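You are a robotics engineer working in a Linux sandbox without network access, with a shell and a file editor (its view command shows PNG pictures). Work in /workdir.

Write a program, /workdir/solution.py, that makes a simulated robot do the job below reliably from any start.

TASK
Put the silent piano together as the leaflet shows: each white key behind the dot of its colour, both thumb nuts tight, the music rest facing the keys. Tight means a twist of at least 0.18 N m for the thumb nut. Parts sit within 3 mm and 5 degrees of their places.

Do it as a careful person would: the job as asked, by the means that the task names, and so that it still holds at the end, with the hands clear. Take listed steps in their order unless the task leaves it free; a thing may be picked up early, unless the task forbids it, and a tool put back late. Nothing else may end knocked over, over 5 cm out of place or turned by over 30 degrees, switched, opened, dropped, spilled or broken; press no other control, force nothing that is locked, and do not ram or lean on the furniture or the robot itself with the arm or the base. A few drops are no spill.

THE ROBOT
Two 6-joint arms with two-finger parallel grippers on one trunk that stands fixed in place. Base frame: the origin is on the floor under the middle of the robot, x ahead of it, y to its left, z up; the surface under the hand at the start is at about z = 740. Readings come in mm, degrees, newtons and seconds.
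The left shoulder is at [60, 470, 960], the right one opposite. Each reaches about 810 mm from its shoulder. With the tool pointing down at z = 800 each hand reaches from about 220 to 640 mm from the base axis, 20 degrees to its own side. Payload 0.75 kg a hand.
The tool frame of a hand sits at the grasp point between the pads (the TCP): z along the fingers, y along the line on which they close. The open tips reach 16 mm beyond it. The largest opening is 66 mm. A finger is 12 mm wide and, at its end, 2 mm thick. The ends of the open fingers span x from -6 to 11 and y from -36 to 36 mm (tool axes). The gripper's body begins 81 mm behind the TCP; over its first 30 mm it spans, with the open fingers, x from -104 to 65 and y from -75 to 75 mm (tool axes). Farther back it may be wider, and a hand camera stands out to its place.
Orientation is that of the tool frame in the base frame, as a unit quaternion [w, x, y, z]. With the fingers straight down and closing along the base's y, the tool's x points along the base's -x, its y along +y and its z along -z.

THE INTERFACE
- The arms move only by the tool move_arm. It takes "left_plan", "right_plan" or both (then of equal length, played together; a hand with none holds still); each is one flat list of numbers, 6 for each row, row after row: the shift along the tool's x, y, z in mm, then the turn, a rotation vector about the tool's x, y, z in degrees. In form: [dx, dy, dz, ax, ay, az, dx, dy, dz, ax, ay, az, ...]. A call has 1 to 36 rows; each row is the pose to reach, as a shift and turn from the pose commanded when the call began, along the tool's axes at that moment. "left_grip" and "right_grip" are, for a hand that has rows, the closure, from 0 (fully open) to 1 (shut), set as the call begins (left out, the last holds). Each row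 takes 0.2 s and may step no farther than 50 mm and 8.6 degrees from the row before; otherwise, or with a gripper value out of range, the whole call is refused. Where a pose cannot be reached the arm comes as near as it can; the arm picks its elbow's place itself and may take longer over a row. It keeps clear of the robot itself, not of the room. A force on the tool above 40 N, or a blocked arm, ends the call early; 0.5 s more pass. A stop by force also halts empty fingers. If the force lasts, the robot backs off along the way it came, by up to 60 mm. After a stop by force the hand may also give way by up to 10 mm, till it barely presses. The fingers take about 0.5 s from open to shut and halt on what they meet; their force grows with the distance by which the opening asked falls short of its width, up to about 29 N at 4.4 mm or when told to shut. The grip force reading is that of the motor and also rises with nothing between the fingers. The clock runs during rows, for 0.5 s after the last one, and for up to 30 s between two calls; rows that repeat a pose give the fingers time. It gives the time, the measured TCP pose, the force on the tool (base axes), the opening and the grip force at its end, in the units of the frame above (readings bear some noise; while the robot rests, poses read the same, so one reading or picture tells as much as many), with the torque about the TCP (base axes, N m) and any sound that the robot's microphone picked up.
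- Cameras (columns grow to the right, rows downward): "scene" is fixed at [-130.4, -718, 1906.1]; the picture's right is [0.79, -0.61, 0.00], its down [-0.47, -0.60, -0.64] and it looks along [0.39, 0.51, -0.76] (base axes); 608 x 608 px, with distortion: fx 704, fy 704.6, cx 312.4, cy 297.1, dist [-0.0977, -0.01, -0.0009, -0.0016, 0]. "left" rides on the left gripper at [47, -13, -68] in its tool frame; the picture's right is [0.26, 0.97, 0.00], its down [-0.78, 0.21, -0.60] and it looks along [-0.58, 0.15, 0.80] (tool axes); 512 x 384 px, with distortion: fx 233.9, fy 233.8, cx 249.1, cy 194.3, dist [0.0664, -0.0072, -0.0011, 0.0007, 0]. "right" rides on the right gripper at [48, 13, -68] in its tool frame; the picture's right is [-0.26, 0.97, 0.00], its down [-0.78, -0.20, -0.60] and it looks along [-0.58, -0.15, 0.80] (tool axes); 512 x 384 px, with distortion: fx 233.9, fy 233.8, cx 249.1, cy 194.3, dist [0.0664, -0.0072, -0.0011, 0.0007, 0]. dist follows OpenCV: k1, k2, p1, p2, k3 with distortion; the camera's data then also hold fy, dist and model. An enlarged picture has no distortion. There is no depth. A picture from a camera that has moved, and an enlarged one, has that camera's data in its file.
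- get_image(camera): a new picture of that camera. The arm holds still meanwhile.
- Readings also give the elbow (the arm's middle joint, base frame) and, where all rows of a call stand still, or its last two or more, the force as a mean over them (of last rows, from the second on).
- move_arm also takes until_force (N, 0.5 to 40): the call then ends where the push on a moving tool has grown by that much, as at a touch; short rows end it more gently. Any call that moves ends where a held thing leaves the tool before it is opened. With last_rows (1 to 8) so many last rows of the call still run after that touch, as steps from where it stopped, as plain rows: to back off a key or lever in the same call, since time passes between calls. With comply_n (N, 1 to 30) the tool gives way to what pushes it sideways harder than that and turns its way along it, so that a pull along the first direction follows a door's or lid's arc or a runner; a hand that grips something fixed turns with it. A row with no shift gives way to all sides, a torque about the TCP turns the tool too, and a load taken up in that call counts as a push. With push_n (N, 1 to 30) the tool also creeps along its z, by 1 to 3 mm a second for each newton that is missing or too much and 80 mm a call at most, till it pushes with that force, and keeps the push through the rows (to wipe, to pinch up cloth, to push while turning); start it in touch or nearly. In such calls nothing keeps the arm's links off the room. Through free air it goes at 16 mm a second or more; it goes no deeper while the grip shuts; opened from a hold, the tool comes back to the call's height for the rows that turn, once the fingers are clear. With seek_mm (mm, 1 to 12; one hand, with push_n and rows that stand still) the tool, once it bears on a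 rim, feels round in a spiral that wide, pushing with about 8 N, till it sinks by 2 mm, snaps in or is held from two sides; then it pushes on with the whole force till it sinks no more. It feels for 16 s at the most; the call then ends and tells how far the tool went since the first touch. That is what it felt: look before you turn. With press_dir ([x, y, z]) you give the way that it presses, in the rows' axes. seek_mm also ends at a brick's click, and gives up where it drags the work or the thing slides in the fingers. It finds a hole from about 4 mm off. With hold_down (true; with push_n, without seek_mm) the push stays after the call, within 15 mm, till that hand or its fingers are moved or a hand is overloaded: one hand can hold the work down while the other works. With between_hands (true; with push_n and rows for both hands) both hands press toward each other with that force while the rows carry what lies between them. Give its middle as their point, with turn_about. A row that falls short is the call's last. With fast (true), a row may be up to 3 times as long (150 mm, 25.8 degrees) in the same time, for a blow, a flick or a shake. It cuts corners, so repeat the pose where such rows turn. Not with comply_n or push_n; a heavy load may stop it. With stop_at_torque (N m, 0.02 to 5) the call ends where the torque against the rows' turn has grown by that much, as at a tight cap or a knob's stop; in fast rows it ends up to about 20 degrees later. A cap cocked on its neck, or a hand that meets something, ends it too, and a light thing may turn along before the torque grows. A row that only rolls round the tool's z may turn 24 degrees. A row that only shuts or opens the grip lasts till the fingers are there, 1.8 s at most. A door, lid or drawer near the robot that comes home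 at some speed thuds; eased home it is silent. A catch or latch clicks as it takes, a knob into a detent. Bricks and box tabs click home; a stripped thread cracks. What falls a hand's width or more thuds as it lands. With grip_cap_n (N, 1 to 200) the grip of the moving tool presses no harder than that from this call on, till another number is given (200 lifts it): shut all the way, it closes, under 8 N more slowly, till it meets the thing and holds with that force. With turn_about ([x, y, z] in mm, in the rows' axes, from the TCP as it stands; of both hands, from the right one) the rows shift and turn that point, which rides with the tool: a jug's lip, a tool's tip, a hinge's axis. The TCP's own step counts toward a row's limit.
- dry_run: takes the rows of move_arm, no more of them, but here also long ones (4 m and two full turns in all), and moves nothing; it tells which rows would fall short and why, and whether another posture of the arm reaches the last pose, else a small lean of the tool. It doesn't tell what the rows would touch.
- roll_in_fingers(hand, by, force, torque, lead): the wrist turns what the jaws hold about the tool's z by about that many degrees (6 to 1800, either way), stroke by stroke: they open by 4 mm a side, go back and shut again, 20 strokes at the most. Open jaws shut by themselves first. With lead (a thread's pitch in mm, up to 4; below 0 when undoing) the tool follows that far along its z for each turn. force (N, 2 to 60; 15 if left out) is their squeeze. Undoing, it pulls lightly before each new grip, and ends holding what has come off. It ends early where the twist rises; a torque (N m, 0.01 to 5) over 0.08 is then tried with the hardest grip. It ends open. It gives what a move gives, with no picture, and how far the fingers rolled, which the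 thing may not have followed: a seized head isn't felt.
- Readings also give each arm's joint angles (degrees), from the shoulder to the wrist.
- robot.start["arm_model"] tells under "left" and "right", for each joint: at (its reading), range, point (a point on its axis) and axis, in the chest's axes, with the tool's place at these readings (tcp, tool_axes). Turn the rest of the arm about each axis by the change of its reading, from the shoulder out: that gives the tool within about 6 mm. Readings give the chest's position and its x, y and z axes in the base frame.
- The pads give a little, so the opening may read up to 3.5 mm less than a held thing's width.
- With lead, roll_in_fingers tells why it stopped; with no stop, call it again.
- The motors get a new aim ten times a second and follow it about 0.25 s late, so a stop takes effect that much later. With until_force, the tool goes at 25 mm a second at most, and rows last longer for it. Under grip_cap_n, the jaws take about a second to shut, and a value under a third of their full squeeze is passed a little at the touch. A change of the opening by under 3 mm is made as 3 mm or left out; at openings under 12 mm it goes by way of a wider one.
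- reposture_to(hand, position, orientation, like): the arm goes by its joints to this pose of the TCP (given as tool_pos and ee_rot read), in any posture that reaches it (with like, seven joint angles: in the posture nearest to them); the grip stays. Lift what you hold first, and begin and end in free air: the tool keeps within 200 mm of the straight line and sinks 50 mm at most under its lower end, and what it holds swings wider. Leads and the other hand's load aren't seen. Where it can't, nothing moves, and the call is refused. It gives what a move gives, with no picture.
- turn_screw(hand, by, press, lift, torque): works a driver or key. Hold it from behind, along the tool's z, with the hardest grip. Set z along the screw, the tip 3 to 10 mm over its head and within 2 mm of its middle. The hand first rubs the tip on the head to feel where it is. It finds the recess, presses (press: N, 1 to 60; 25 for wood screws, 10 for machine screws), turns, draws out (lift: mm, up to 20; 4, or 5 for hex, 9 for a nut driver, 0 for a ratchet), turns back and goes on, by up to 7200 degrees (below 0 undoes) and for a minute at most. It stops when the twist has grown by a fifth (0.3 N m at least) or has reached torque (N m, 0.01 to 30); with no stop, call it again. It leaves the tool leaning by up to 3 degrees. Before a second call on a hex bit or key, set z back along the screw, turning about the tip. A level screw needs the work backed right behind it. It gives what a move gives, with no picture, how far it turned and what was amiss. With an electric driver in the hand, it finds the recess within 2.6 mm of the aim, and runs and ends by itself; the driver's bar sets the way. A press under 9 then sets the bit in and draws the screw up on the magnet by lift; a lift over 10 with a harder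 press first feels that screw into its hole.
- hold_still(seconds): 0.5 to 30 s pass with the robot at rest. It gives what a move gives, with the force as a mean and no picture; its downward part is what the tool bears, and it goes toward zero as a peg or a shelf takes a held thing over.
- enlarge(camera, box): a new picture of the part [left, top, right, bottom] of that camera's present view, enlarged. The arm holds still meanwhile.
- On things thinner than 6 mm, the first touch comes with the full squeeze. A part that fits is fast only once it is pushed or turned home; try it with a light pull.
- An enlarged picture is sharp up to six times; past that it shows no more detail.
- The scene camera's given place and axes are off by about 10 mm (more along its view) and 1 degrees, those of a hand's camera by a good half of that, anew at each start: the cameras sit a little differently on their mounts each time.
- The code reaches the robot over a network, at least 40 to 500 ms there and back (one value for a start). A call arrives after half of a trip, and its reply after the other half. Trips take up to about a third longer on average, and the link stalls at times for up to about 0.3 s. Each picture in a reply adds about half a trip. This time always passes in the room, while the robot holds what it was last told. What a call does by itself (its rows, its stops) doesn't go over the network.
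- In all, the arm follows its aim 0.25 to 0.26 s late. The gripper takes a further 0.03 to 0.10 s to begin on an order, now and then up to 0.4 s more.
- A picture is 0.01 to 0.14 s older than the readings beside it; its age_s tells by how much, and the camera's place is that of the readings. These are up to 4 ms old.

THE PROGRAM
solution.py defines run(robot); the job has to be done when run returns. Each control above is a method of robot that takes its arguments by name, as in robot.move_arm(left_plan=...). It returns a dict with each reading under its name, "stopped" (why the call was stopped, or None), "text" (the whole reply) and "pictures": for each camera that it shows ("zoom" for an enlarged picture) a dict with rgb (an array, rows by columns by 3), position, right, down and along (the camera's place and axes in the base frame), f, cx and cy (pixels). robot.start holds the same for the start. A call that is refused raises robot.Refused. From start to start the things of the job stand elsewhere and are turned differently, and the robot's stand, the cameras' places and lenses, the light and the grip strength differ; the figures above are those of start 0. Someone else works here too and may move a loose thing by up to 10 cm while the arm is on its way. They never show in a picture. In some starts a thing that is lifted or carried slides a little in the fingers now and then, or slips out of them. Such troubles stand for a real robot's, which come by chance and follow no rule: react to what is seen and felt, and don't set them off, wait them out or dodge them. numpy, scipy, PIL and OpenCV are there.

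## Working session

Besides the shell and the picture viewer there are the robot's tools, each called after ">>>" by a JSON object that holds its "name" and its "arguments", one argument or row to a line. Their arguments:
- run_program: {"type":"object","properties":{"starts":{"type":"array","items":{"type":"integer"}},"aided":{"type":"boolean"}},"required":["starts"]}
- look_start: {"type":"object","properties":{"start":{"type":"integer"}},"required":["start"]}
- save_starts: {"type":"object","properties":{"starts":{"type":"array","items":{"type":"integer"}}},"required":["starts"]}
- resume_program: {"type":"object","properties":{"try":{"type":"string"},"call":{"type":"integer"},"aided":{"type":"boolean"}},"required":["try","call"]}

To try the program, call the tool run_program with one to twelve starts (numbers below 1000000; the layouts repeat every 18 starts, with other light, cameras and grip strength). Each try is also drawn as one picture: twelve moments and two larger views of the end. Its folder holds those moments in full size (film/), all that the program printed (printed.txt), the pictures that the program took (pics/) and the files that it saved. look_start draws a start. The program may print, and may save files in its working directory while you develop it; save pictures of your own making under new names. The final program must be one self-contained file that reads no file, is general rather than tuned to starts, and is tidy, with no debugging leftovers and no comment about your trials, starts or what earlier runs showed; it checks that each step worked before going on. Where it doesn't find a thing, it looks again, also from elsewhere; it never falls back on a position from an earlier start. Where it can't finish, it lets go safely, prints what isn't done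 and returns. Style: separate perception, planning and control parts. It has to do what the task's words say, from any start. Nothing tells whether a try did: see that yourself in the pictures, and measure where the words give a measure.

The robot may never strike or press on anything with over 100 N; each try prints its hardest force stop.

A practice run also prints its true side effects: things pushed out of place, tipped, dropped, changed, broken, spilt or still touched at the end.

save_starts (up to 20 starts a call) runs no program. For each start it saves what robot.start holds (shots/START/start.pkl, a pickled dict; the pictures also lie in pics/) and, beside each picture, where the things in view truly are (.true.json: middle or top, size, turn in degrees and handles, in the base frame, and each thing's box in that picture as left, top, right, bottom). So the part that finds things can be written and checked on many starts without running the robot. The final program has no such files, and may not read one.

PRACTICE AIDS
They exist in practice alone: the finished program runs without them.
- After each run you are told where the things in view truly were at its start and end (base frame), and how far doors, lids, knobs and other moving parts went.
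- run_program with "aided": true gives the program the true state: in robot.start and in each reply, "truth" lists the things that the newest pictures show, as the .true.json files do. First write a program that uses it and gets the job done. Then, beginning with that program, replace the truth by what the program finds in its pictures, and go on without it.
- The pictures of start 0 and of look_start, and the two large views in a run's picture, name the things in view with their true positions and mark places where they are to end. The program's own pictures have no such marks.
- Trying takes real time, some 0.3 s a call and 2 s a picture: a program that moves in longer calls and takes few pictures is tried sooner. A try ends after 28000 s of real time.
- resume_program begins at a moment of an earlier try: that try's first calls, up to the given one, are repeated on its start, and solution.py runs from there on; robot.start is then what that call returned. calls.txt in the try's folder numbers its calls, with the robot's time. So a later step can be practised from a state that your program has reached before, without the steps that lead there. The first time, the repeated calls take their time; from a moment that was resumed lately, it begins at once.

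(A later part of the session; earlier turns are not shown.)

```bash
cd /workdir; cat src/g_arm.py src/h_job.py src/e_plan.py
```

```text
# ======================================================================
# Control: the arms
# ======================================================================

class Arm:
    """One arm, steered joint by joint so that its sag and friction are made up for."""

    WIDEST = 66.0
    WHOLE_PICTURE = [0.0, 0.0, 512.0, 384.0]
    LEAST_STEP = np.array([0.05, 0.06, 0.08, 0.15, 0.15, 0.15])
    RUN_UP = np.array([0.6, 0.0, 0.0, 0.8, 0.0, 1.0])

    def __init__(self, robot, hand):
        self.robot, self.hand = robot, hand
        start = robot.start
        shoulder = np.array(start["chest position"]) + start["arm_model"][hand]["point"][1]
        self.side = np.sign(shoulder[1])
        self.signs = np.array([-self.side, 1, 1, -self.side, 1, -self.side])
        self.nominal = Chain(shoulder)
        self.read(start)
        lens = start["pictures"][hand]
        camera = pose(lens["position"], orthonormal(np.array([lens["right"], lens["down"], lens["along"]]).T))
        self.chain = Chain(shoulder, inverse(self.nominal.tool(self.q)) @ camera)
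        self.aim, self.wanted, self.since, self.direction = None, self.q, self.q, np.zeros(6)
        self.learned, self.table_colours = np.zeros((2, 6)), []

    def read(self, reply):
        """Take the joint angles from a reply, sharpened by the finer reading of the tool's pose."""
        w, x, y, z = reply[f"{self.hand}_ee_rot"]
        tool = pose(reply[f"{self.hand}_tool_pos"], Rotation.from_quat([x, y, z, w]).as_matrix())
        q = self.signs * np.delete(reply[f"{self.hand}_joint angles"], 2)
        weights = 1 / np.array([0.12, 0.12, 0.12, 0.06, 0.06, 0.06])
        slopes = np.vstack([self.nominal.jacobian(q, tool) * weights[:, None], np.eye(6) / 0.035])
        misses = np.r_[to_vector(inverse(self.nominal.tool(q)) @ tool) * weights, np.zeros(6)]
        self.q = q + np.linalg.lstsq(slopes, misses, rcond=None)[0]
        self.opening = float(reply[f"{self.hand}_grip_width"])
        self.moment = np.array(reply[f"{self.hand}_moment"], float)

    def tool(self):
        return self.chain.tool(self.q)

    def picture(self):
        """An undistorted picture, taken anew if the arm had not yet come to rest."""
        data = self.robot.enlarge(camera=self.hand, box=self.WHOLE_PICTURE)["pictures"]["zoom"]
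        if np.linalg.norm(apply(self.nominal.tool(self.q), self.chain.mount[:3, 3]) - data["position"]) > 3:
            self.read(self.robot.hold_still(seconds=0.5))
            data = self.robot.enlarge(camera=self.hand, box=self.WHOLE_PICTURE)["pictures"]["zoom"]
        colour = table_colour(data["rgb"])
        if colour is not None and len(self.table_colours) < 8:
            self.table_colours.append(colour)
        gain = COLOURS[TABLE] / np.median(self.table_colours or [COLOURS[TABLE]], axis=0)
        picture = Picture(data, self.hand, self.q, self.opening, gain)
        picture.place(self.chain, 4)
        return picture

    def anchor(self):
        """Command the pose that the arm stands in, so that later rows count from a known pose."""
        aim = self.nominal.tool(self.q - self.lag(self.q, np.zeros(6)))
        x, y, z, w = Rotation.from_matrix(aim[:3, :3]).as_quat()
        self.read(self.robot.reposture_to(hand=self.hand, position=aim[:3, 3].tolist(), orientation=[w, x, y, z],
                                          like=np.insert(self.signs * self.q, 2, 0).tolist()))
        self.aim, self.wanted, self.since, self.direction = aim, self.q, self.q, np.zeros(6)

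    def lag(self, q, direction):
        """How far each joint stands beyond its command after moving that way (0: at rest)."""
        torque = self.nominal.gravity(q)
        sag = 0.2 * np.array([0, 1, 0, 0, 0, 0]) + torque * (0, 0.125, 0.17, 1.3, 1.3, 0)
        friction = np.array([0.12, 0.15, 0.35, 0.15, 0.22, 0.25]) + np.abs(torque) * (0, 0.085, 0, 0, 0, 0)
        return sag - direction * friction + ((1 + direction) * self.learned[0] + (1 - direction) * self.learned[1]) / 2

    def play(self, aims, **options):
        """Send commanded poses as rows, in as many calls as they need."""
        rows, most_turn = [], 25.0 if options.get("fast") else 8.3
        for aim in aims:
            last = rows[-1] if rows else self.aim
            distance, angle = gap(last, aim)
            count = int(max(distance / 48, angle / most_turn)) + 1
            rows += [between(last, aim, k / count) for k in range(1, count + 1)]
        while rows:
            count = 1
            while count < min(len(rows), 36) and gap(self.aim, rows[count])[1] < 178 - most_turn:
                count += 1
            plan = [float(value) for row in rows[:count] for value in to_vector(inverse(self.aim) @ row)]
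            reply = self.robot.move_arm(**{f"{self.hand}_plan": plan}, **options)
            self.read(reply)
            self.aim, rows = rows[count - 1], rows[count:]
            if reply["stopped"]:
                self.aim = None
                raise Stopped(f"the {self.hand} arm was {reply['stopped']}")

    def in_reach(self, postures):
        if np.isnan(postures).any():
            raise Trouble(f"the {self.hand} arm can't reach that far")
        return postures

    def aims(self, postures):
        """What to command so that the joints pass through these postures."""
        aims = []
        for q in postures:
            moved = np.abs(q - self.since) > self.LEAST_STEP
            self.direction = np.where(moved, np.sign(q - self.since), self.direction)
            self.since, self.wanted = np.where(moved, q, self.since), q
            aims.append(self.nominal.tool(q - self.lag(q, self.direction)))
        return aims

    def paced(self, way, pace):
        """Postures along a way at up to `pace` mm a row, closer together toward its end."""
        tools = [self.nominal.tool(q) for q in self.in_reach(way)]
        lengths = [max(distance, 4.5 * angle * pace / 30, 1e-6) for distance, angle in map(gap, tools, tools[1:])]
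        marks = np.r_[0, np.cumsum(lengths)]
        stations, stride = [marks[-1]], min(pace, 2.0)
        while stations[0] > 1.3 * stride:
            stations.insert(0, stations[0] - stride)
            stride = min(pace, 2.2 * stride)
        return np.stack([np.interp(stations, marks, angles) for angles in way.T], axis=1)

    def follow(self, way, pace=30.0, **options):
        if self.aim is None:
            self.anchor()
        self.play(self.aims(self.paced(np.vstack([self.wanted, way]), pace)), **options)

    def goal(self):
        """The pose that the tool was last sent to."""
        return self.chain.tool(self.q if self.aim is None else self.wanted)

    def slide(self, T, pace=12.0, **options):
        """Move the tool straight to a pose."""
        self.follow(straight(self.chain, self.goal(), T), pace, **options)

    def rise(self, height, pace=12.0, **options):
        self.slide(raised(self.goal(), height), pace, **options)

    def sweep(self, tools, **options):
        """Move the tool through poses, one a row."""
        if self.aim is None:
            self.anchor()
        self.play(self.aims(self.in_reach(self.chain.joints(np.stack(tools)))), **options)

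    def ease(self, T, height=12.0, up=UP):
        """Come down to a pose with every joint sliding one way, which makes its friction repeatable."""
        if self.aim is None:
            self.anchor()
        top, goal, below = (self.chain.joints(pose(z * up) @ T) for z in (height, 0, -height))
        onward = np.where(below >= goal, 1, -1)
        start = top - onward * np.maximum(self.RUN_UP - onward * (goal - top), 0) * (self.RUN_UP > 0)
        postures = np.vstack([self.paced(np.stack([self.wanted, start]), 12.0), self.paced(np.stack([start, goal]), 3.5)])
        self.play(self.aims(postures))
        miss = np.clip(self.q - goal, -0.6, 0.6)
        self.learned = np.clip(self.learned + 0.3 * miss * np.array([self.direction > 0, self.direction < 0]), -0.9, 0.9)

    def closure(self, opening):
        return {f"{self.hand}_grip": float(np.clip(1 - opening / self.WIDEST, 0, 1))}

    def grip(self, opening, **options):
        if self.aim is None:
            self.anchor()
        self.play([self.aim], **self.closure(opening), **options)


# ======================================================================
# Control: moving about and looking over the table
# ======================================================================

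class Rig:
    """Both arms and the scene they work in."""

    CELLS = grid(np.arange(220.0, 821, 30), np.arange(-720.0, 721, 30), [TABLE_Z])

    def __init__(self, robot):
        self.arms = {hand: Arm(robot, hand) for hand in HANDS}
        self.scene = Scene({hand: arm.chain for hand, arm in self.arms.items()})
        self.views = {hand: Views(arm.chain, arm.side) for hand, arm in self.arms.items()}
        self.lenses, self.survey_pictures = {}, []
        self.sought = self.unseen = self.used = None

    def travel(self, arm, goal, opening=None):
        """Go to a posture by a free way, with the other arm out of the way."""
        for other in self.arms.values():
            if other is not arm:
                self.park(other)
        self.go(arm, goal, opening)

    def go(self, arm, goal, opening=None):
        load = self.scene.held()
        load = load if load and load.holder == arm.hand else None
        way = route(arm.chain, Relief(self.scene), arm.q, goal, max(arm.opening, opening or 0), load)
        if way is None:
            raise Trouble(f"no free way for the {arm.hand} arm")
        arm.follow(way, 22.0 if load else 36.0, **(arm.closure(opening) if opening else {}))
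        if load:
            load.pose = arm.tool() @ load.in_hand

    def park(self, arm):
        place = np.array([300.0, arm.side * 470.0, 960.0])
        if np.linalg.norm(arm.tool()[:3, 3] - place) > 60:
            goal = arm.chain.joints(pointing(place, 180))
            self.go(arm, np.r_[goal[:5], np.clip(arm.q[5], -150, 150)])

    def look_from(self, arm, posture):
        self.travel(arm, posture, Arm.WIDEST)
        picture = self.lenses[arm.hand] = arm.picture()
        if self.scene.table is None:
            self.scene.study(picture)
            self.survey_pictures.append(picture.table_only())
        else:
            self.scene.review(picture)
        return picture

    def best_view(self, points, interest, used):
        """The free arm and the unused posture that would show the most of interest."""
        held = self.scene.held()
        worth = {hand: views.worth(self.lenses[hand], points, interest, self.arms[hand].q) * ~used[hand]
                 for hand, views in self.views.items() if not (held and held.holder == hand)}
        hand = max(worth, key=lambda hand: worth[hand].max())
        best = worth[hand].argmax()
        used[hand] |= self.views[hand].travel(self.views[hand].postures[best]) < 25
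        return self.arms[hand], self.views[hand].postures[best]

    def no_views(self):
        return {hand: np.zeros(len(views.postures), bool) for hand, views in self.views.items()}

    def views_of(self, shape, T, count):
        """Pictures of a shape at T from one place after another."""
        points, used = apply(T, underside(shape)), self.no_views()
        for _ in range(count):
            arm, posture = self.best_view(points, np.ones(len(points)), used)
            self.travel(arm, posture, Arm.WIDEST)
            yield arm.picture()

    def survey(self):
        """Calibrate both arms on the bed, then look around until every part is found."""
        scene = self.scene
        for arm in self.arms.values():
            arm.grip(Arm.WIDEST)
            self.lenses[arm.hand] = arm.picture()
        interest = np.exp(-((self.CELLS[:, 0] - 450) / 220) ** 2 - (self.CELLS[:, 1] / 200) ** 2)
        for arm in self.arms.values():
            views = self.views[arm.hand]
            used = np.zeros(len(views.postures), bool)
            for _ in range(12):
                sightings = sum(hand == arm.hand and landmark == scene.bed.landmark
                                for hand, _, landmark, *_ in scene.calibration.sightings)
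                if scene.bed.pose is None:
                    sight = views.sight(self.lenses[arm.hand], self.CELLS, 520)
                    best = (sight @ interest).argmax()
                    interest[sight[best]] *= 0.5
                elif sightings < 2 or scene.calibration.doubt(arm.hand) > 0.6:
                    best = self.telling_view(arm, used, sightings)
                else:
                    break
                used[best] = True
                self.look_from(arm, views.postures[best])
        if scene.bed.pose is None:
            raise Trouble("the key bed is not to be seen")
        self.search(least=4)
        scene.table = TableMap(self.survey_pictures, scene)

    def telling_view(self, arm, used, sightings):
        """The view of the bed that would tell the most about an arm's errors."""
        scene, views, bed = self.scene, self.views[arm.hand], self.scene.bed
        shown = views.sight(self.lenses[arm.hand], apply(bed.pose, bed.template.points), 460).mean(1) * ~used
        choices = np.nonzero(shown >= min(0.55, 0.9 * shown.max()) if sightings else shown == shown.max())[0]
        noise = 2 * scene.calibration.MODEL_ERROR
        gains = [np.linalg.slogdet(noise + scene.calibration.spread(arm.hand, q, bed.pose, bed.landmark))[1]
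                 for q in views.postures[choices]]
        return choices[np.argmax(gains + 2 * shown[choices] - views.travel(arm.q)[choices] / 300)]

    def search(self, least=0, most=16):
        """Look at the table from new places, the likeliest first, until no part is missing."""
        scene = self.scene
        if set(scene.missing()) != self.sought:
            self.unseen, self.used = np.ones(len(self.CELLS)), self.no_views()
        for count in range(most):
            if count >= least and not scene.missing():
                break
            points = scene.next_hint()
            if points is None:
                points, interest = self.CELLS, self.unseen * scene.likelihood(self.CELLS)
            else:
                interest = np.ones(len(points))
            self.unseen *= scene.still_open(self.look_from(*self.best_view(points, interest, self.used)), self.CELLS)
        self.sought = set(scene.missing())


# ======================================================================
# Planning: clearances, routes and views
# ======================================================================

def underside(shape):
    """Points all over a shape's bounding box, leaving out its inside."""
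    axes = [np.linspace(low, high, int((high - low) / 12) + 2) for low, high in zip(shape.low, shape.high)]
    points = grid(*axes)
    return points[np.isclose(np.abs(points - shape.middle), shape.extent).sum(1) >= 2]


class Relief:
    """The heights of everything on the table, to check clearances against."""

    ORIGIN, SIZE = np.array([100.0, -850.0]), (900, 1700)
    ARM_FOOT = ((125, 25.0), (80, 250.0))
    TRUNK_FRONT, TRUNK_HEIGHT = 178, 92.0

    def __init__(self, scene, without=(), reserved=()):
        self.table = scene.table
        heights = np.zeros(self.SIZE, np.float32)
        bodies = [(part.shape, T) for part, T in scene.obstacles() if part not in without]
        tops = [apply(T, solid.corners()) for shape, T in [*bodies, *reserved] for solid in shape.solids]
        for corners in sorted(tops, key=lambda corners: corners[:, 2].max()):
            outline = cv2.convexHull(np.round(8 * (corners[:, 1::-1] - self.ORIGIN[::-1])).astype(np.int32))
            cv2.fillConvexPoly(heights, outline, float(corners[:, 2].max() - TABLE_Z), shift=3)
        for chain in scene.chains.values():
            for radius, height in self.ARM_FOOT:
                cv2.circle(heights, np.round(chain.shoulder[1::-1] - self.ORIGIN[::-1]).astype(int).tolist(), radius, height, -1)
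        trunk = heights[:self.TRUNK_FRONT - int(self.ORIGIN[0])]
        trunk[:] = np.maximum(trunk, self.TRUNK_HEIGHT)
        if self.table is not None:
            heights = np.maximum(heights, cv2.resize(self.table.heights, self.SIZE[::-1]))
        self.near = cv2.dilate(heights, np.ones((5, 5), np.uint8))
        self.wide = cv2.dilate(heights, np.ones((15, 15), np.uint8))

    def cells(self, points):
        cells = np.clip(points[..., :2] - self.ORIGIN + 0.5, 0, np.array(self.SIZE) - 1).astype(int)
        return cells[..., 0], cells[..., 1]

    def draped(self, shape, near):
        """Batches of poses, around `near`, of a shape that rests on other things like a rod along its x."""
        places = grid(*[np.arange(-135.0, 136, 3)] * 2)
        places = places[np.linalg.norm(places, axis=1) < 136] + near[:2, 3]
        rear, front = (np.linspace(0, end, 10)[1:] for end in (shape.low[0], shape.high[0]))
        for yaw in np.radians(yaw_of(near) + np.arange(-75, 76, 3)):
            along, across = np.array([[np.cos(yaw), np.sin(yaw), 0], [-np.sin(yaw), np.cos(yaw), 0]])
            behind, ahead = (self.wide[self.cells(places[:, None] + side[:, None] * along[:2])] for side in (rear, front))
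            slopes = (ahead[:, None] - behind[..., None]) / (front - rear[:, None])
            heights = (behind[..., None] - slopes * rear[:, None]).reshape(len(places), -1)
            rows = np.nonzero((heights.max(1) > 1) & (heights.max(1) < 90))[0]
            chords = heights[rows].argmax(1)
            x = unit(along + slopes.reshape(len(places), -1)[rows, chords, None] * UP)
            yield pose(np.c_[places[rows], TABLE_Z + heights[rows, chords]], np.stack([x, across + 0 * x, np.cross(x, across)], -1))

    def room(self, poses, points, wide=True):
        """For each pose, how far the lowest of the points stays above what is under it."""
        world = points @ np.swapaxes(poses[..., :3, :3], -1, -2) + poses[..., None, :3, 3]
        return (world[..., 2] - TABLE_Z - (self.wide if wide else self.near)[self.cells(world)]).min(-1)

    def hand_room(self, tools, opening):
        """Height to spare under a hand that works close to things."""
        ends, others = hand_points(round(opening))
        return np.minimum(self.room(tools, ends, wide=False), self.room(tools, others) - 5)


def straight(chain, start, goal, step=8.0):
    """Joint angles along the straight way between two tool poses."""
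    distance, angle = gap(start, goal)
    count = int(max(distance / step, angle / 3)) + 1
    return chain.joints(np.stack([between(start, goal, k / count) for k in range(1, count + 1)]))


def swings(chain, start, goal):
    """Ways between two postures: first one that turns about the vertical, then the joints' own."""
    count = int(np.abs((goal - start) * (2, 2, 2, 1, 1, 1)).max() / 4) + 2
    fractions = np.linspace(0, 1, count + 1)[1:]
    A, B = chain.tool(start), chain.tool(goal)
    by_joints = goal[0] - start[0] - goal[5] + start[5]
    heading = by_joints + wrap(yaw_of(B @ turn("z", 90)) - yaw_of(A @ turn("z", 90)) - by_joints)
    wrists = [(T @ shift(z=-chain.HAND))[:3, 3] for T in (A, B)]
    ends = [pose(rotation=T[:3, :3]) for T in (A, turn("z", -heading) @ B)]
    yield chain.joints(np.stack([pose(wrists[0] + f * (wrists[1] - wrists[0])) @ turn("z", f * heading)
                                 @ between(*ends, f) @ shift(z=chain.HAND) for f in fractions]))
    yield start + fractions[:, None] * (goal - start)


def route(chain, relief, start, goal, opening, load=None):
    """A free way from one posture to another: up, across as low as will do, and down.

    `load` is the held part, which has to stay over the table. Returns the joint angles, or None.
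    """
    points = np.concatenate(hand_points(round(opening)))
    if load is not None:
        points = np.concatenate([points, apply(load.in_hand, underside(load.shape))])
    ends = [chain.tool(start), chain.tool(goal)]

    def across(a, b):
        for way in swings(chain, a, b):
            if chain.slack(way).min() > -2 and np.abs(np.diff(way, axis=0)).max() < 30:
                tools = np.stack([chain.tool(q) for q in way])
                if relief.room(tools, points).min() > 12 and (load is None or over_table(tools)):
                    return way

    def over_table(tools):
        inland = relief.table.from_edge((tools @ load.in_hand @ np.r_[load.shape.middle, 1])[:, :3])
        return inland.min() >= min(inland[0], inland[-1], 50) - 8

    lifts = [max(0.0, 18 - relief.room(T, points)) for T in ends]
    levels = [T[2, 3] + min(lift, 90.0) for T, lift in zip(ends, lifts)]
    for extra in (0, 15, 35, 60, 90, 130):
        tops = [raised(T, max(level, min(levels) + extra) - T[2, 3]) for T, level in zip(ends, levels)]
        up, down = straight(chain, ends[0], tops[0]), straight(chain, tops[1], ends[1])
        a, b = up[-1], chain.joints(tops[1])
        if min(chain.slack(np.vstack([up, down, b]))) < -2:
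            break
        stops = [[]] if extra < 60 else [[]] + [[q] for q in detours(chain, a, b)]
        for stop in stops:
            legs = [across(*leg) for leg in zip([a] + stop, stop + [b])]
            if all(leg is not None for leg in legs):
                return np.vstack([up, *legs, down])
    return None


def detours(chain, start, goal):
    """Postures beside the way between two others."""
    middles = (chain.tool(q) for q in ((start + goal) / 2, 0.8 * start + 0.2 * goal, 0.2 * start + 0.8 * goal))
    postures = [chain.joints(shift(x, 0, z) @ middle) for middle in middles
                for x, z in ((-60, 0), (60, 0), (-130, 20), (0, 80), (-100, 100))]
    return [q for q in postures if chain.slack(q) > 0]


class Views:
    """A stock of postures, high over the near half of the table, from which a hand can look."""

    def __init__(self, chain, side):
        rng = np.random.default_rng(0)
        draws = rng.uniform((220, -60, 890, -180, -10, -25), (440, 640, 1080, 180, 50, 25), (4000, 6))
        tools = np.stack([pointing((x, side * y, z), *angles) for x, y, z, *angles in draws])
        postures = chain.joints(tools)
        usable = (chain.slack(postures) > 6) & (postures[:, 2] > 28) & (np.abs(postures[:, 3]) < 70)
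        self.chain, self.postures, self.tools = chain, postures[usable], tools[usable]

    def sight(self, lens, points, farthest):
        """Which points each posture would show, through the lens of an earlier picture."""
        shown = []
        for cameras in np.array_split(self.tools @ self.chain.camera_in_tool(), 20):
            offsets = points - cameras[:, None, :3, 3]
            distances = np.linalg.norm(offsets, axis=2)
            shown.append(lens.shows(lens.project(offsets @ cameras[:, :3, :3]), 12)
                         & (distances < farthest) & (-offsets[..., 2] > 0.66 * distances))
        return np.concatenate(shown)

    def travel(self, q):
        return np.abs((self.postures - q) * (2, 2, 2, 1, 1, 1)).max(1)

    def worth(self, lens, points, interest, q):
        """How much of interest each posture would show, for the way there from `q`."""
        far, near = (self.sight(lens, points, farthest) @ np.float32(interest) for farthest in (480, 340))
        return (far + 0.4 * near) / (1 + self.travel(q) / 1500)
```

```bash
cd /workdir; cat src/f_moves.py src/a_geometry.py
```

```text
# ======================================================================
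# Planning: which hand takes which part how, and where it puts it
# ======================================================================

Hold = namedtuple("Hold", "hand grasp hold cost")
Pick = namedtuple("Pick", "part hand grasp cost spot")
Delivery = namedtuple("Delivery", "pose seat lift")
Exchange = namedtuple("Exchange", "pose hand grasp cost")
HOVER = 36.0
STANDOFF = 110.0
LEAST_STROKE = 60
RELAY_COST = 1.5
TRIES_PER_HOLD = 3


def strain(chain, tools, margin=3.0):
    """How hard tool poses, and those just above them, are to reach: 0 at ease, infinite out of reach."""
    q = chain.joints(np.stack([tools, raised(tools, HOVER)]))
    stretch = np.maximum(52 - q[..., 2], 0) / 20
    cramp = np.maximum(14 - np.minimum(q - chain.LOW, chain.HIGH - q)[..., [0, 1, 3, 4, 5]], 0) / 12
    cost = stretch ** 2 + (cramp ** 2).sum(-1)
    return np.where((chain.slack(q) > margin) & (q[..., 2] > 19 + 2 * margin), cost, np.inf).max(0)


def stroke_range(chain, relief, axis, hold):
    """How far (degrees) a hand that holds a nut can swing about its upright `axis`, clockwise and back."""
    limits = []
    for sign in (-1, 1):
        angles = sign * np.arange(0.0, 330.0, 5.0)
        tools = np.stack([axis @ turn("z", angle) @ hold for angle in angles])
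        q, room = chain.joints(raised(tools, 8)), relief.room(tools, hand_points(36)[1])
        good = (chain.slack(q) > 2) & (q[:, 2] > min(26, q[0, 2] - 4)) & (room > min(6, room[0] - 1))
        good[1:] &= np.abs(np.diff(q, axis=0)).max(1) < 20
        limits.append(angles[max(np.argmin(np.r_[good, False]) - 1, 0)])
    return limits


class Planner:
    """Chooses grasps and places for the scene as it stands."""

    SPOTS = np.stack([shift(x, y, TABLE_Z) @ turn("z", yaw) for x, y, yaw
                      in grid(np.arange(225.0, 620, 26), np.arange(-420.0, 421, 28), np.arange(0.0, 360, 30))])
    BESIDE_BED = np.stack([turn("z", side) @ shift(x, y) @ turn("z", yaw) for side, x, y, yaw
                           in grid((0, 180), np.arange(-160.0, 161, 20), np.arange(156.0, 200, 5), (0, 90, 180, 270))])

    MEETINGS = np.stack([shift(x, y, TABLE_Z + z) @ turn("z", yaw) @ turn("x", roll) for x, y, z, yaw, roll
                         in grid((290, 340, 390, 440), (-110, 0, 110), (100, 140, 180), (-20, 0, 20, 160, 180, 200), range(0, 360, 15))])

    def __init__(self, scene):
        self.scene, self.chains, self.relief = scene, scene.chains, Relief(scene)
        self.known_takers = {}

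    def seating(self, part, hand, grasp, hold, margin=3.0):
        """The best way to seat a part that is held so, and its cost."""
        options = [(np.inf, None)]
        for seat in self.scene.open_seats(part) if grasp.exact else ():
            goals = seat.poses(self.scene.bed.pose)
            tools = raised(goals, min(seat.depth, 12)) @ hold
            costs = strain(self.chains[hand], tools, margin) + grasp.cost
            lifts = np.maximum(2.0 - self.relief.hand_room(goals @ hold, grasp.release), 0.0)
            costs[lifts > max(seat.depth - 5 - margin, 4 - margin)] = np.inf
            if part.kind == "nut":
                steps = LEAST_STROKE // 15
                costs = np.max([np.roll(costs, step) for step in range(steps + 1)], axis=0)
                roll = self.chains[hand].joints(tools)[:, 5]
                costs = costs + np.nan_to_num(roll + 170) / 600
                costs[~(np.roll(roll, steps) > roll)] = np.inf
            best = costs.argmin()
            options.append((costs[best], Delivery(goals[best], seat, lifts[best])))
        return min(options, key=lambda option: option[0])

    def takers(self, part):
        """The hands and grasps that can seat a part, with their costs."""
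        if (part.kind, part.note) not in self.known_takers:
            costs, takers = {}, []
            for hand, grasp in product(HANDS, [grasp for grasp in part.grasps if grasp.exact]):
                key = (hand, grasp.tilt if part.kind == "nut" else grasp)
                if key not in costs:
                    costs[key] = self.seating(part, hand, grasp, grasp.hold)[0]
                takers.append(Hold(hand, grasp, grasp.hold, costs[key]))
            self.known_takers[part.kind, part.note] = [taker for taker in takers if taker.cost < np.inf]
        return self.known_takers[part.kind, part.note]

    def givers(self, part):
        """The hands and grasps that can lift a part from where it lies, with their costs."""
        relief = Relief(self.scene, without=[part])
        facing = {grasp: part.pose[2, :3] @ grasp.outward for grasp in part.grasps if not (grasp.rescue and part.flat())}
        grasps = [grasp for grasp in facing if facing[grasp] > 0.6 and relief.hand_room(grasp.tool(part.pose), grasp.opening) > 1]
        givers = (Hold(hand, grasp, grasp.hold, strain(self.chains[hand], grasp.tool(part.pose)) + 0.3 * grasp.cost
                       + 4 * (1 - facing[grasp]) + part.failures[hand, grasp]) for hand, grasp in product(HANDS, grasps))
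        return [giver for giver in givers if giver.cost < np.inf]

    def direct(self, part):
        """The best way to take a part straight to its seat."""
        seating = {(taker.hand, taker.grasp): taker.cost for taker in self.takers(part)}
        picks = [Pick(part, hand, grasp, cost + seating.get((hand, grasp), np.inf), None)
                 for hand, grasp, _, cost in self.givers(part)]
        return min(picks, key=lambda pick: pick.cost, default=Pick(part, None, None, np.inf, None))

    def free_spots(self, part, relief):
        """Where on the table a part could lie, and what each place costs."""
        base = underside(part.shape)
        base = np.c_[base, np.ones(len(base))][base[:, 2] < 1]
        spots = self.SPOTS[::12] if part.kind == "nut" else np.concatenate([self.SPOTS, level(self.scene.bed.pose) @ self.BESIDE_BED])
        spots = spots[self.scene.table.from_edge(spots @ np.r_[part.shape.middle, 1]) > 20]
        spots = spots[self.scene.table.from_edge(base @ np.swapaxes(spots, 1, 2)).min(1) > 6]
        spots = spots[relief.room(spots, base[:, :3]) > -1]
        middles = (spots @ np.r_[part.shape.middle, 1])[:, :3]
        tight = relief.room(spots, base[:, :3] + 8 * np.sign(base[:, :3] - part.shape.middle) * (1, 1, 0)) < -1
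        return spots, np.linalg.norm(middles - part.pose[:3, 3], axis=1) / 600 + 15 / self.scene.table.from_edge(middles) + 0.5 * tight

    def relay(self, part, givers, without=(), reserved=(), takers=None):
        """The best spot on the table for one of the `givers` to leave a part for a hand that can seat it."""
        relief, takers = Relief(self.scene, [part, *without], reserved), takers or self.takers(part)
        spots, costs = self.free_spots(part, relief)
        best = Pick(part, None, None, np.inf, None)
        if not (givers and takers and len(spots)):
            return best
        give, take = (np.array([strain(self.chains[way.hand], spots @ way.hold) + way.cost for way in ways])
                      for ways in (givers, takers))

        def cheapest(ways, prices, spot, margin):
            free = (k for k in np.argsort(prices)[:np.isfinite(prices).sum()]
                    if relief.hand_room(spot @ ways[k].hold, ways[k].grasp.opening + margin) > 1)
            return next(((ways[k], prices[k]) for k in free), (None, np.inf))

        bounds = costs + give.min(0) + take.min(0)
        for index in np.argsort(bounds):
            if bounds[index] >= best.cost - 0.1:
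                break
            giver, price = cheapest(givers, give[:, index], spots[index], 0)
            cost = costs[index] + price + cheapest(takers, take[:, index], spots[index], 6)[1]
            if cost < best.cost:
                best = Pick(part, giver.hand, giver.grasp, cost, spots[index])
        return best

    def make_room(self, part):
        """The move that clears away what keeps a part from being passed on."""
        for kinds in (("nut",), ("nut", "rail"), STEPS):
            movable = [other for other in self.scene.parts if other.kind in kinds and other.loose() and other is not part]
            wish = self.relay(part, self.givers(part), movable)
            if wish.spot is not None:
                room = Shape([box(*np.c_[part.shape.low - (22, 10, 0), part.shape.high + (22, 10, 0)], UNKNOWN, False)])
                outline = apply(wish.spot, underside(room))
                for other in sorted(movable, key=lambda other: -other.covers(outline, 10).sum())[:2]:
                    pick = self.relay(other, self.givers(other), reserved=[(room, wish.spot)])
                    if pick.spot is not None and other.covers(outline, 10).any():
                        return pick
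        raise Trouble(f"no hand can get the {part.name} to its place")

    def next_pick(self, parts):
        """The part to fetch next, if need be only to pass it on by way of the table."""
        parts = sorted(parts, key=lambda part: abs(part.pose[1, 3]))
        best = min(map(self.direct, parts), key=lambda pick: pick.cost)
        for part in parts:
            toll = RELAY_COST * (1 + part.relays)
            if best.cost > min((taker.cost for taker in self.takers(part)), default=np.inf) + toll:
                pick = self.relay(part, self.givers(part))
                if pick.cost + toll < best.cost:
                    return pick
        return best if best.cost < np.inf else self.make_room(parts[0])

    def rescue(self, part):
        """The best way to take up a part that has fallen over or onto something."""
        best = Pick(part, None, None, np.inf, None)
        for giver in sorted(self.givers(part), key=lambda giver: giver.cost + giver.grasp.quarter_turns)[:12]:
            cost = giver.cost + (self.exchange(part, giver).cost if giver.grasp.quarter_turns else 0.5 * giver.grasp.exact)
            if cost < best.cost:
                best = Pick(part, giver.hand, giver.grasp, cost, None)
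        return best

    def drag(self, part):
        """How a fingertip can drag a part that no grasp reaches: the hand, its pose on the part, and the shift."""
        relief, outline = Relief(self.scene, without=[part]), underside(part.shape)
        moves = np.stack([apply(turn("z", heading), (30, 0, 0)) for heading in range(0, 360, 30)])
        places = apply(part.pose, outline) + moves[:, None]
        crowding = np.minimum(relief.wide[relief.cells(places)], 30).mean(1) + 30 * (self.scene.table.from_edge(places).min(1) < 10)
        move = moves[np.argsort(crowding)[part.relays % 3]]
        tools = {grasp: part.pose @ part.touch(grasp) for grasp in part.grasps if part.pose[2, :3] @ grasp.outward > 0.6}
        costs = {(hand, grasp): strain(self.chains[hand], np.stack([tool, pose(move) @ tool])).max() + abs(grasp.tilt) / 30
                 + part.failures[hand, grasp] for hand, (grasp, tool) in product(HANDS, tools.items())
                 if relief.hand_room(np.stack([tool, pose(move) @ tool]), 0).min() > -2}
        if min(costs.values(), default=np.inf) == np.inf:
            raise Trouble(f"no hand can get at the {part.name}")
        hand, grasp = min(costs, key=costs.get)
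        part.failures[hand, grasp] += 1
        return hand, tools[grasp], move

    def exchange(self, part, giver):
        """Where and how the other hand can take a part over, from a face that is nearer to its top."""
        hand, best = HANDS[1 - HANDS.index(giver.hand)], Exchange(None, None, None, np.inf)
        poses = self.MEETINGS @ part.lies[0].pose
        costs = (poses[:, 2, 3] - TABLE_Z) / 200

        def effort(hand, grasp, hold):
            chain, tools = self.chains[hand], poses @ hold
            drawn_back = poses @ pose(STANDOFF * grasp.outward) @ hold
            outboard = np.sign(chain.shoulder[1]) * (poses[:, 1, :3] @ grasp.outward)
            able = (outboard > 0.4) & (chain.slack(chain.joints(drawn_back)) > 3)
            able[able] = self.relief.room(tools[able], hand_bulk()) > 20
            return np.where(able, strain(chain, tools), np.inf)

        costs = costs + effort(giver.hand, giver.grasp, giver.hold)
        costs[self.relief.room(poses, underside(part.shape)) < 30] = np.inf
        poses, costs = poses[costs < np.inf], costs[costs < np.inf]
        prices = {grasp: grasp.cost + 3 * grasp.quarter_turns + part.failures[hand, grasp] for grasp in part.grasps
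                  if grasp.quarter_turns < giver.grasp.quarter_turns and (grasp.rescue or part.kind == "rest")}
        for grasp in sorted(prices, key=prices.get) if len(poses) else ():
            if prices[grasp] + costs.min() < best.cost and hands_apart(giver.hold, grasp.hold):
                totals = costs + prices[grasp] + effort(hand, grasp, grasp.hold)
                if totals.min() < best.cost:
                    best = Exchange(poses[totals.argmin()], hand, grasp, totals.min())
        return best

    def delivery(self, part, due):
        """Where the held part goes: to its seat if that is `due` and the hand can get it there, else to the table."""
        hold = Hold(part.holder, part.grasp, inverse(part.in_hand), 0.0)
        cost, delivery = self.seating(part, *hold[:3], margin=0.0)
        if due and cost < np.inf and part.misses < TRIES_PER_HOLD:
            return delivery
        spot = self.relay(part, [hold]).spot
        if spot is None and not stands_flat(part.last_pose):
            spot = self.relay(part, [hold], takers=[hold]).spot
        return Delivery(part.last_pose if spot is None else spot, None, 0.0)
from collections import Counter, namedtuple
from contextlib import suppress
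from copy import copy
from functools import cached_property, lru_cache
from itertools import product

import cv2
import numpy as np
from scipy.spatial import ConvexHull, KDTree
from scipy.spatial.transform import Rotation

HANDS = ("left", "right")
UP = np.array([0.0, 0.0, 1.0])


class Trouble(Exception):
    """A step didn't go as planned; the job looks again and retries."""


class Stopped(Trouble):
    """A move ended early: at a touch, at a torque, or because the load left the hand."""


# ======================================================================
# Geometry.  Lengths are in mm; poses are 4 x 4 matrices.
# ======================================================================

def pose(position=(0, 0, 0), rotation=None):
    """One pose, or a stack of them for a stack of positions."""
    T = np.tile(np.eye(4), np.shape(position)[:-1] + (1, 1))
    T[..., :3, 3] = position
    if rotation is not None:
        T[..., :3, :3] = rotation
    return T


def turn(axis, degrees):
    """The pose that turns about the x, y or z axis."""
    c, s = np.cos(np.radians(degrees)), np.sin(np.radians(degrees))
    i, j = {"x": (1, 2), "y": (2, 0), "z": (0, 1)}[axis]
    T = np.eye(4)
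    T[i, i], T[i, j], T[j, i], T[j, j] = c, -s, s, c
    return T


def shift(x=0.0, y=0.0, z=0.0):
    return pose((x, y, z))


def raised(T, height):
    return shift(z=height) @ T


def inverse(T):
    return pose(-T[:3, :3].T @ T[:3, 3], T[:3, :3].T)


def apply(T, points):
    return np.asarray(points, float) @ T[:3, :3].T + T[:3, 3]


def from_vector(v):
    """The pose of a shift (mm) and a rotation vector (degrees)."""
    return pose(v[..., :3], Rotation.from_rotvec(np.radians(v[..., 3:])).as_matrix())


def to_vector(T):
    return np.r_[T[:3, 3], np.degrees(Rotation.from_matrix(T[:3, :3]).as_rotvec())]


def between(A, B, fraction):
    """The pose that far along the straight way from A to B."""
    return A @ from_vector(to_vector(inverse(A) @ B) * fraction)


def gap(A, B):
    """Distance (mm) and angle (degrees) between two poses."""
    v = to_vector(inverse(A) @ B)
    return np.linalg.norm(v[:3]), np.linalg.norm(v[3:])


def yaw_of(T):
    return np.degrees(np.arctan2(T[1, 0], T[0, 0]))


def lean_of(T):
    return np.degrees(np.arccos(np.clip(T[2, 2], -1, 1)))


def wrap(degrees):
    return (degrees + 180.0) % 360.0 - 180.0


def unit(v):
    return v / np.maximum(np.linalg.norm(v, axis=-1, keepdims=True), 1e-9)


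def orthonormal(R):
    u, _, vt = np.linalg.svd(R)
    return u @ vt


def adjoint(T):
    """Takes a small shift and turn given in T's axes to the axes that T is given in."""
    A = np.zeros((6, 6))
    A[:3, :3] = A[3:, 3:] = T[:3, :3]
    A[:3, 3:] = np.cross(T[:3, 3], T[:3, :3], axisb=0, axisc=0) * np.radians(1)
    return A


def spread_of(*deviations):
    """The covariance of a pose with these deviations in x, y, z (mm) and about them (degrees)."""
    return np.diag(np.square(np.ravel(deviations)).astype(float))


def grid(*axes):
    return np.stack(np.meshgrid(*axes, indexing="ij"), axis=-1).reshape(-1, len(axes))


def pointing(position, yaw=0.0, tilt=0.0, roll=0.0):
    """A tool pose with the fingers down, the camera toward `yaw` and the tips tilted that way."""
    return pose(position) @ turn("z", yaw) @ turn("x", roll) @ turn("y", -tilt) @ turn("x", 180)


class Chain:
    """Kinematics of one arm with its elbow up.

    `errors` holds what the readings don't tell: six joint offsets, the camera's
    misplacement on its mount and the shoulder's misplacement on the trunk.
    """

    LOW = np.array([-120.0, -100.0, 14.0, -150.0, 14.0, -172.0])
    HIGH = np.array([120.0, 68.0, 160.0, 150.0, 122.0, 172.0])
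    AXES = (2, 1, 1, 2, 1, 2)
    CRANK, UPPER, FORE, HAND = 59.55, 300.0, 300.0, 199.7

    def __init__(self, shoulder, mount=None):
        self.shoulder = np.asarray(shoulder, float)
        self.mount = mount
        self.errors = np.zeros(18)

    def base(self):
        return pose(self.shoulder) @ from_vector(self.errors[12:])

    def frames(self, q):
        """The frames of the six joints and of the tool."""
        links = (shift(), shift(), shift(self.CRANK, 0, self.UPPER), shift(0, 0, self.FORE), shift(), shift())
        frames, T = [], self.base()
        for link, axis, angle in zip(links, self.AXES, q + self.errors[:6]):
            T = T @ link @ turn("xyz"[axis], angle)
            frames.append(T)
        return frames + [T @ shift(0, 0, self.HAND)]

    def tool(self, q):
        return self.frames(q)[-1]

    def camera_in_tool(self):
        return self.mount @ from_vector(self.errors[6:12])

    def camera(self, q):
        return self.tool(q) @ self.camera_in_tool()

    def jacobian(self, q, at):
        """How a frame `at` that rides on the hand moves, in its own axes, with each joint."""
        return np.stack([adjoint(inverse(at) @ frame)[:, 3 + axis]
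                         for frame, axis in zip(self.frames(q), self.AXES)], axis=1)

    def sensitivity(self, q):
        """How the camera moves, in its own axes, with each of the errors."""
        camera = self.camera(q)
        return np.hstack([self.jacobian(q, camera), np.eye(6), adjoint(inverse(camera) @ self.base())])

    def joints(self, T):
        """Joint angles for one tool pose or a stack of them; NaN where the arm is too short."""
        T = inverse(self.base()) @ T
        x, y, z = np.moveaxis(T[..., :3, 3] - self.HAND * T[..., :3, 2], -1, 0)
        upper, crank = np.hypot(self.CRANK, self.UPPER), np.arctan2(self.CRANK, self.UPPER)
        span = np.sqrt(x * x + y * y + z * z)
        with np.errstate(invalid="ignore"):
            bend = np.arccos((span ** 2 - upper ** 2 - self.FORE ** 2) / (2 * upper * self.FORE))
            lift = np.arctan2(np.hypot(x, y), z) \
                - np.arccos((span ** 2 + upper ** 2 - self.FORE ** 2) / (2 * upper * span))
        waist, pitch = np.arctan2(y, x), lift + bend
        c, s, cp, sp = np.cos(waist), np.sin(waist), np.cos(pitch), np.sin(pitch)
        forearm = np.stack([np.stack([c * cp, s * cp, -sp], -1), np.stack([-s, c, 0 * c], -1),
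                            np.stack([c * sp, s * sp, cp], -1)], -2)
        R = forearm @ T[..., :3, :3]
        angles = [waist, lift - crank, bend + crank, np.arctan2(R[..., 1, 2], R[..., 0, 2]),
                  np.arccos(np.clip(R[..., 2, 2], -1, 1)), np.arctan2(R[..., 2, 1], -R[..., 2, 0])]
        return np.degrees(np.stack(angles, -1)) - self.errors[:6]

    def slack(self, q):
        """Degrees to the nearest joint limit; negative beyond it."""
        return np.nan_to_num(np.minimum(q - self.LOW, self.HIGH - q).min(-1), nan=-99.0)

    def gravity(self, q):
        """The torque (N m) that the arm's weight puts on each joint."""
        frames = self.frames(q)
        masses = ((1, (30, 0, 200), 0.8), (2, (0, 0, 130), 0.55), (4, (0, 0, 30), 0.3), (5, (-10, 0, 100), 0.6))
        return np.array([sum(np.cross(apply(frames[link], middle) - frame[:3, 3], -9.8e-3 * mass * UP) @ frame[:3, axis]
                             for link, middle, mass in masses if link >= joint)
                         for joint, (frame, axis) in enumerate(zip(frames, self.AXES))])
```

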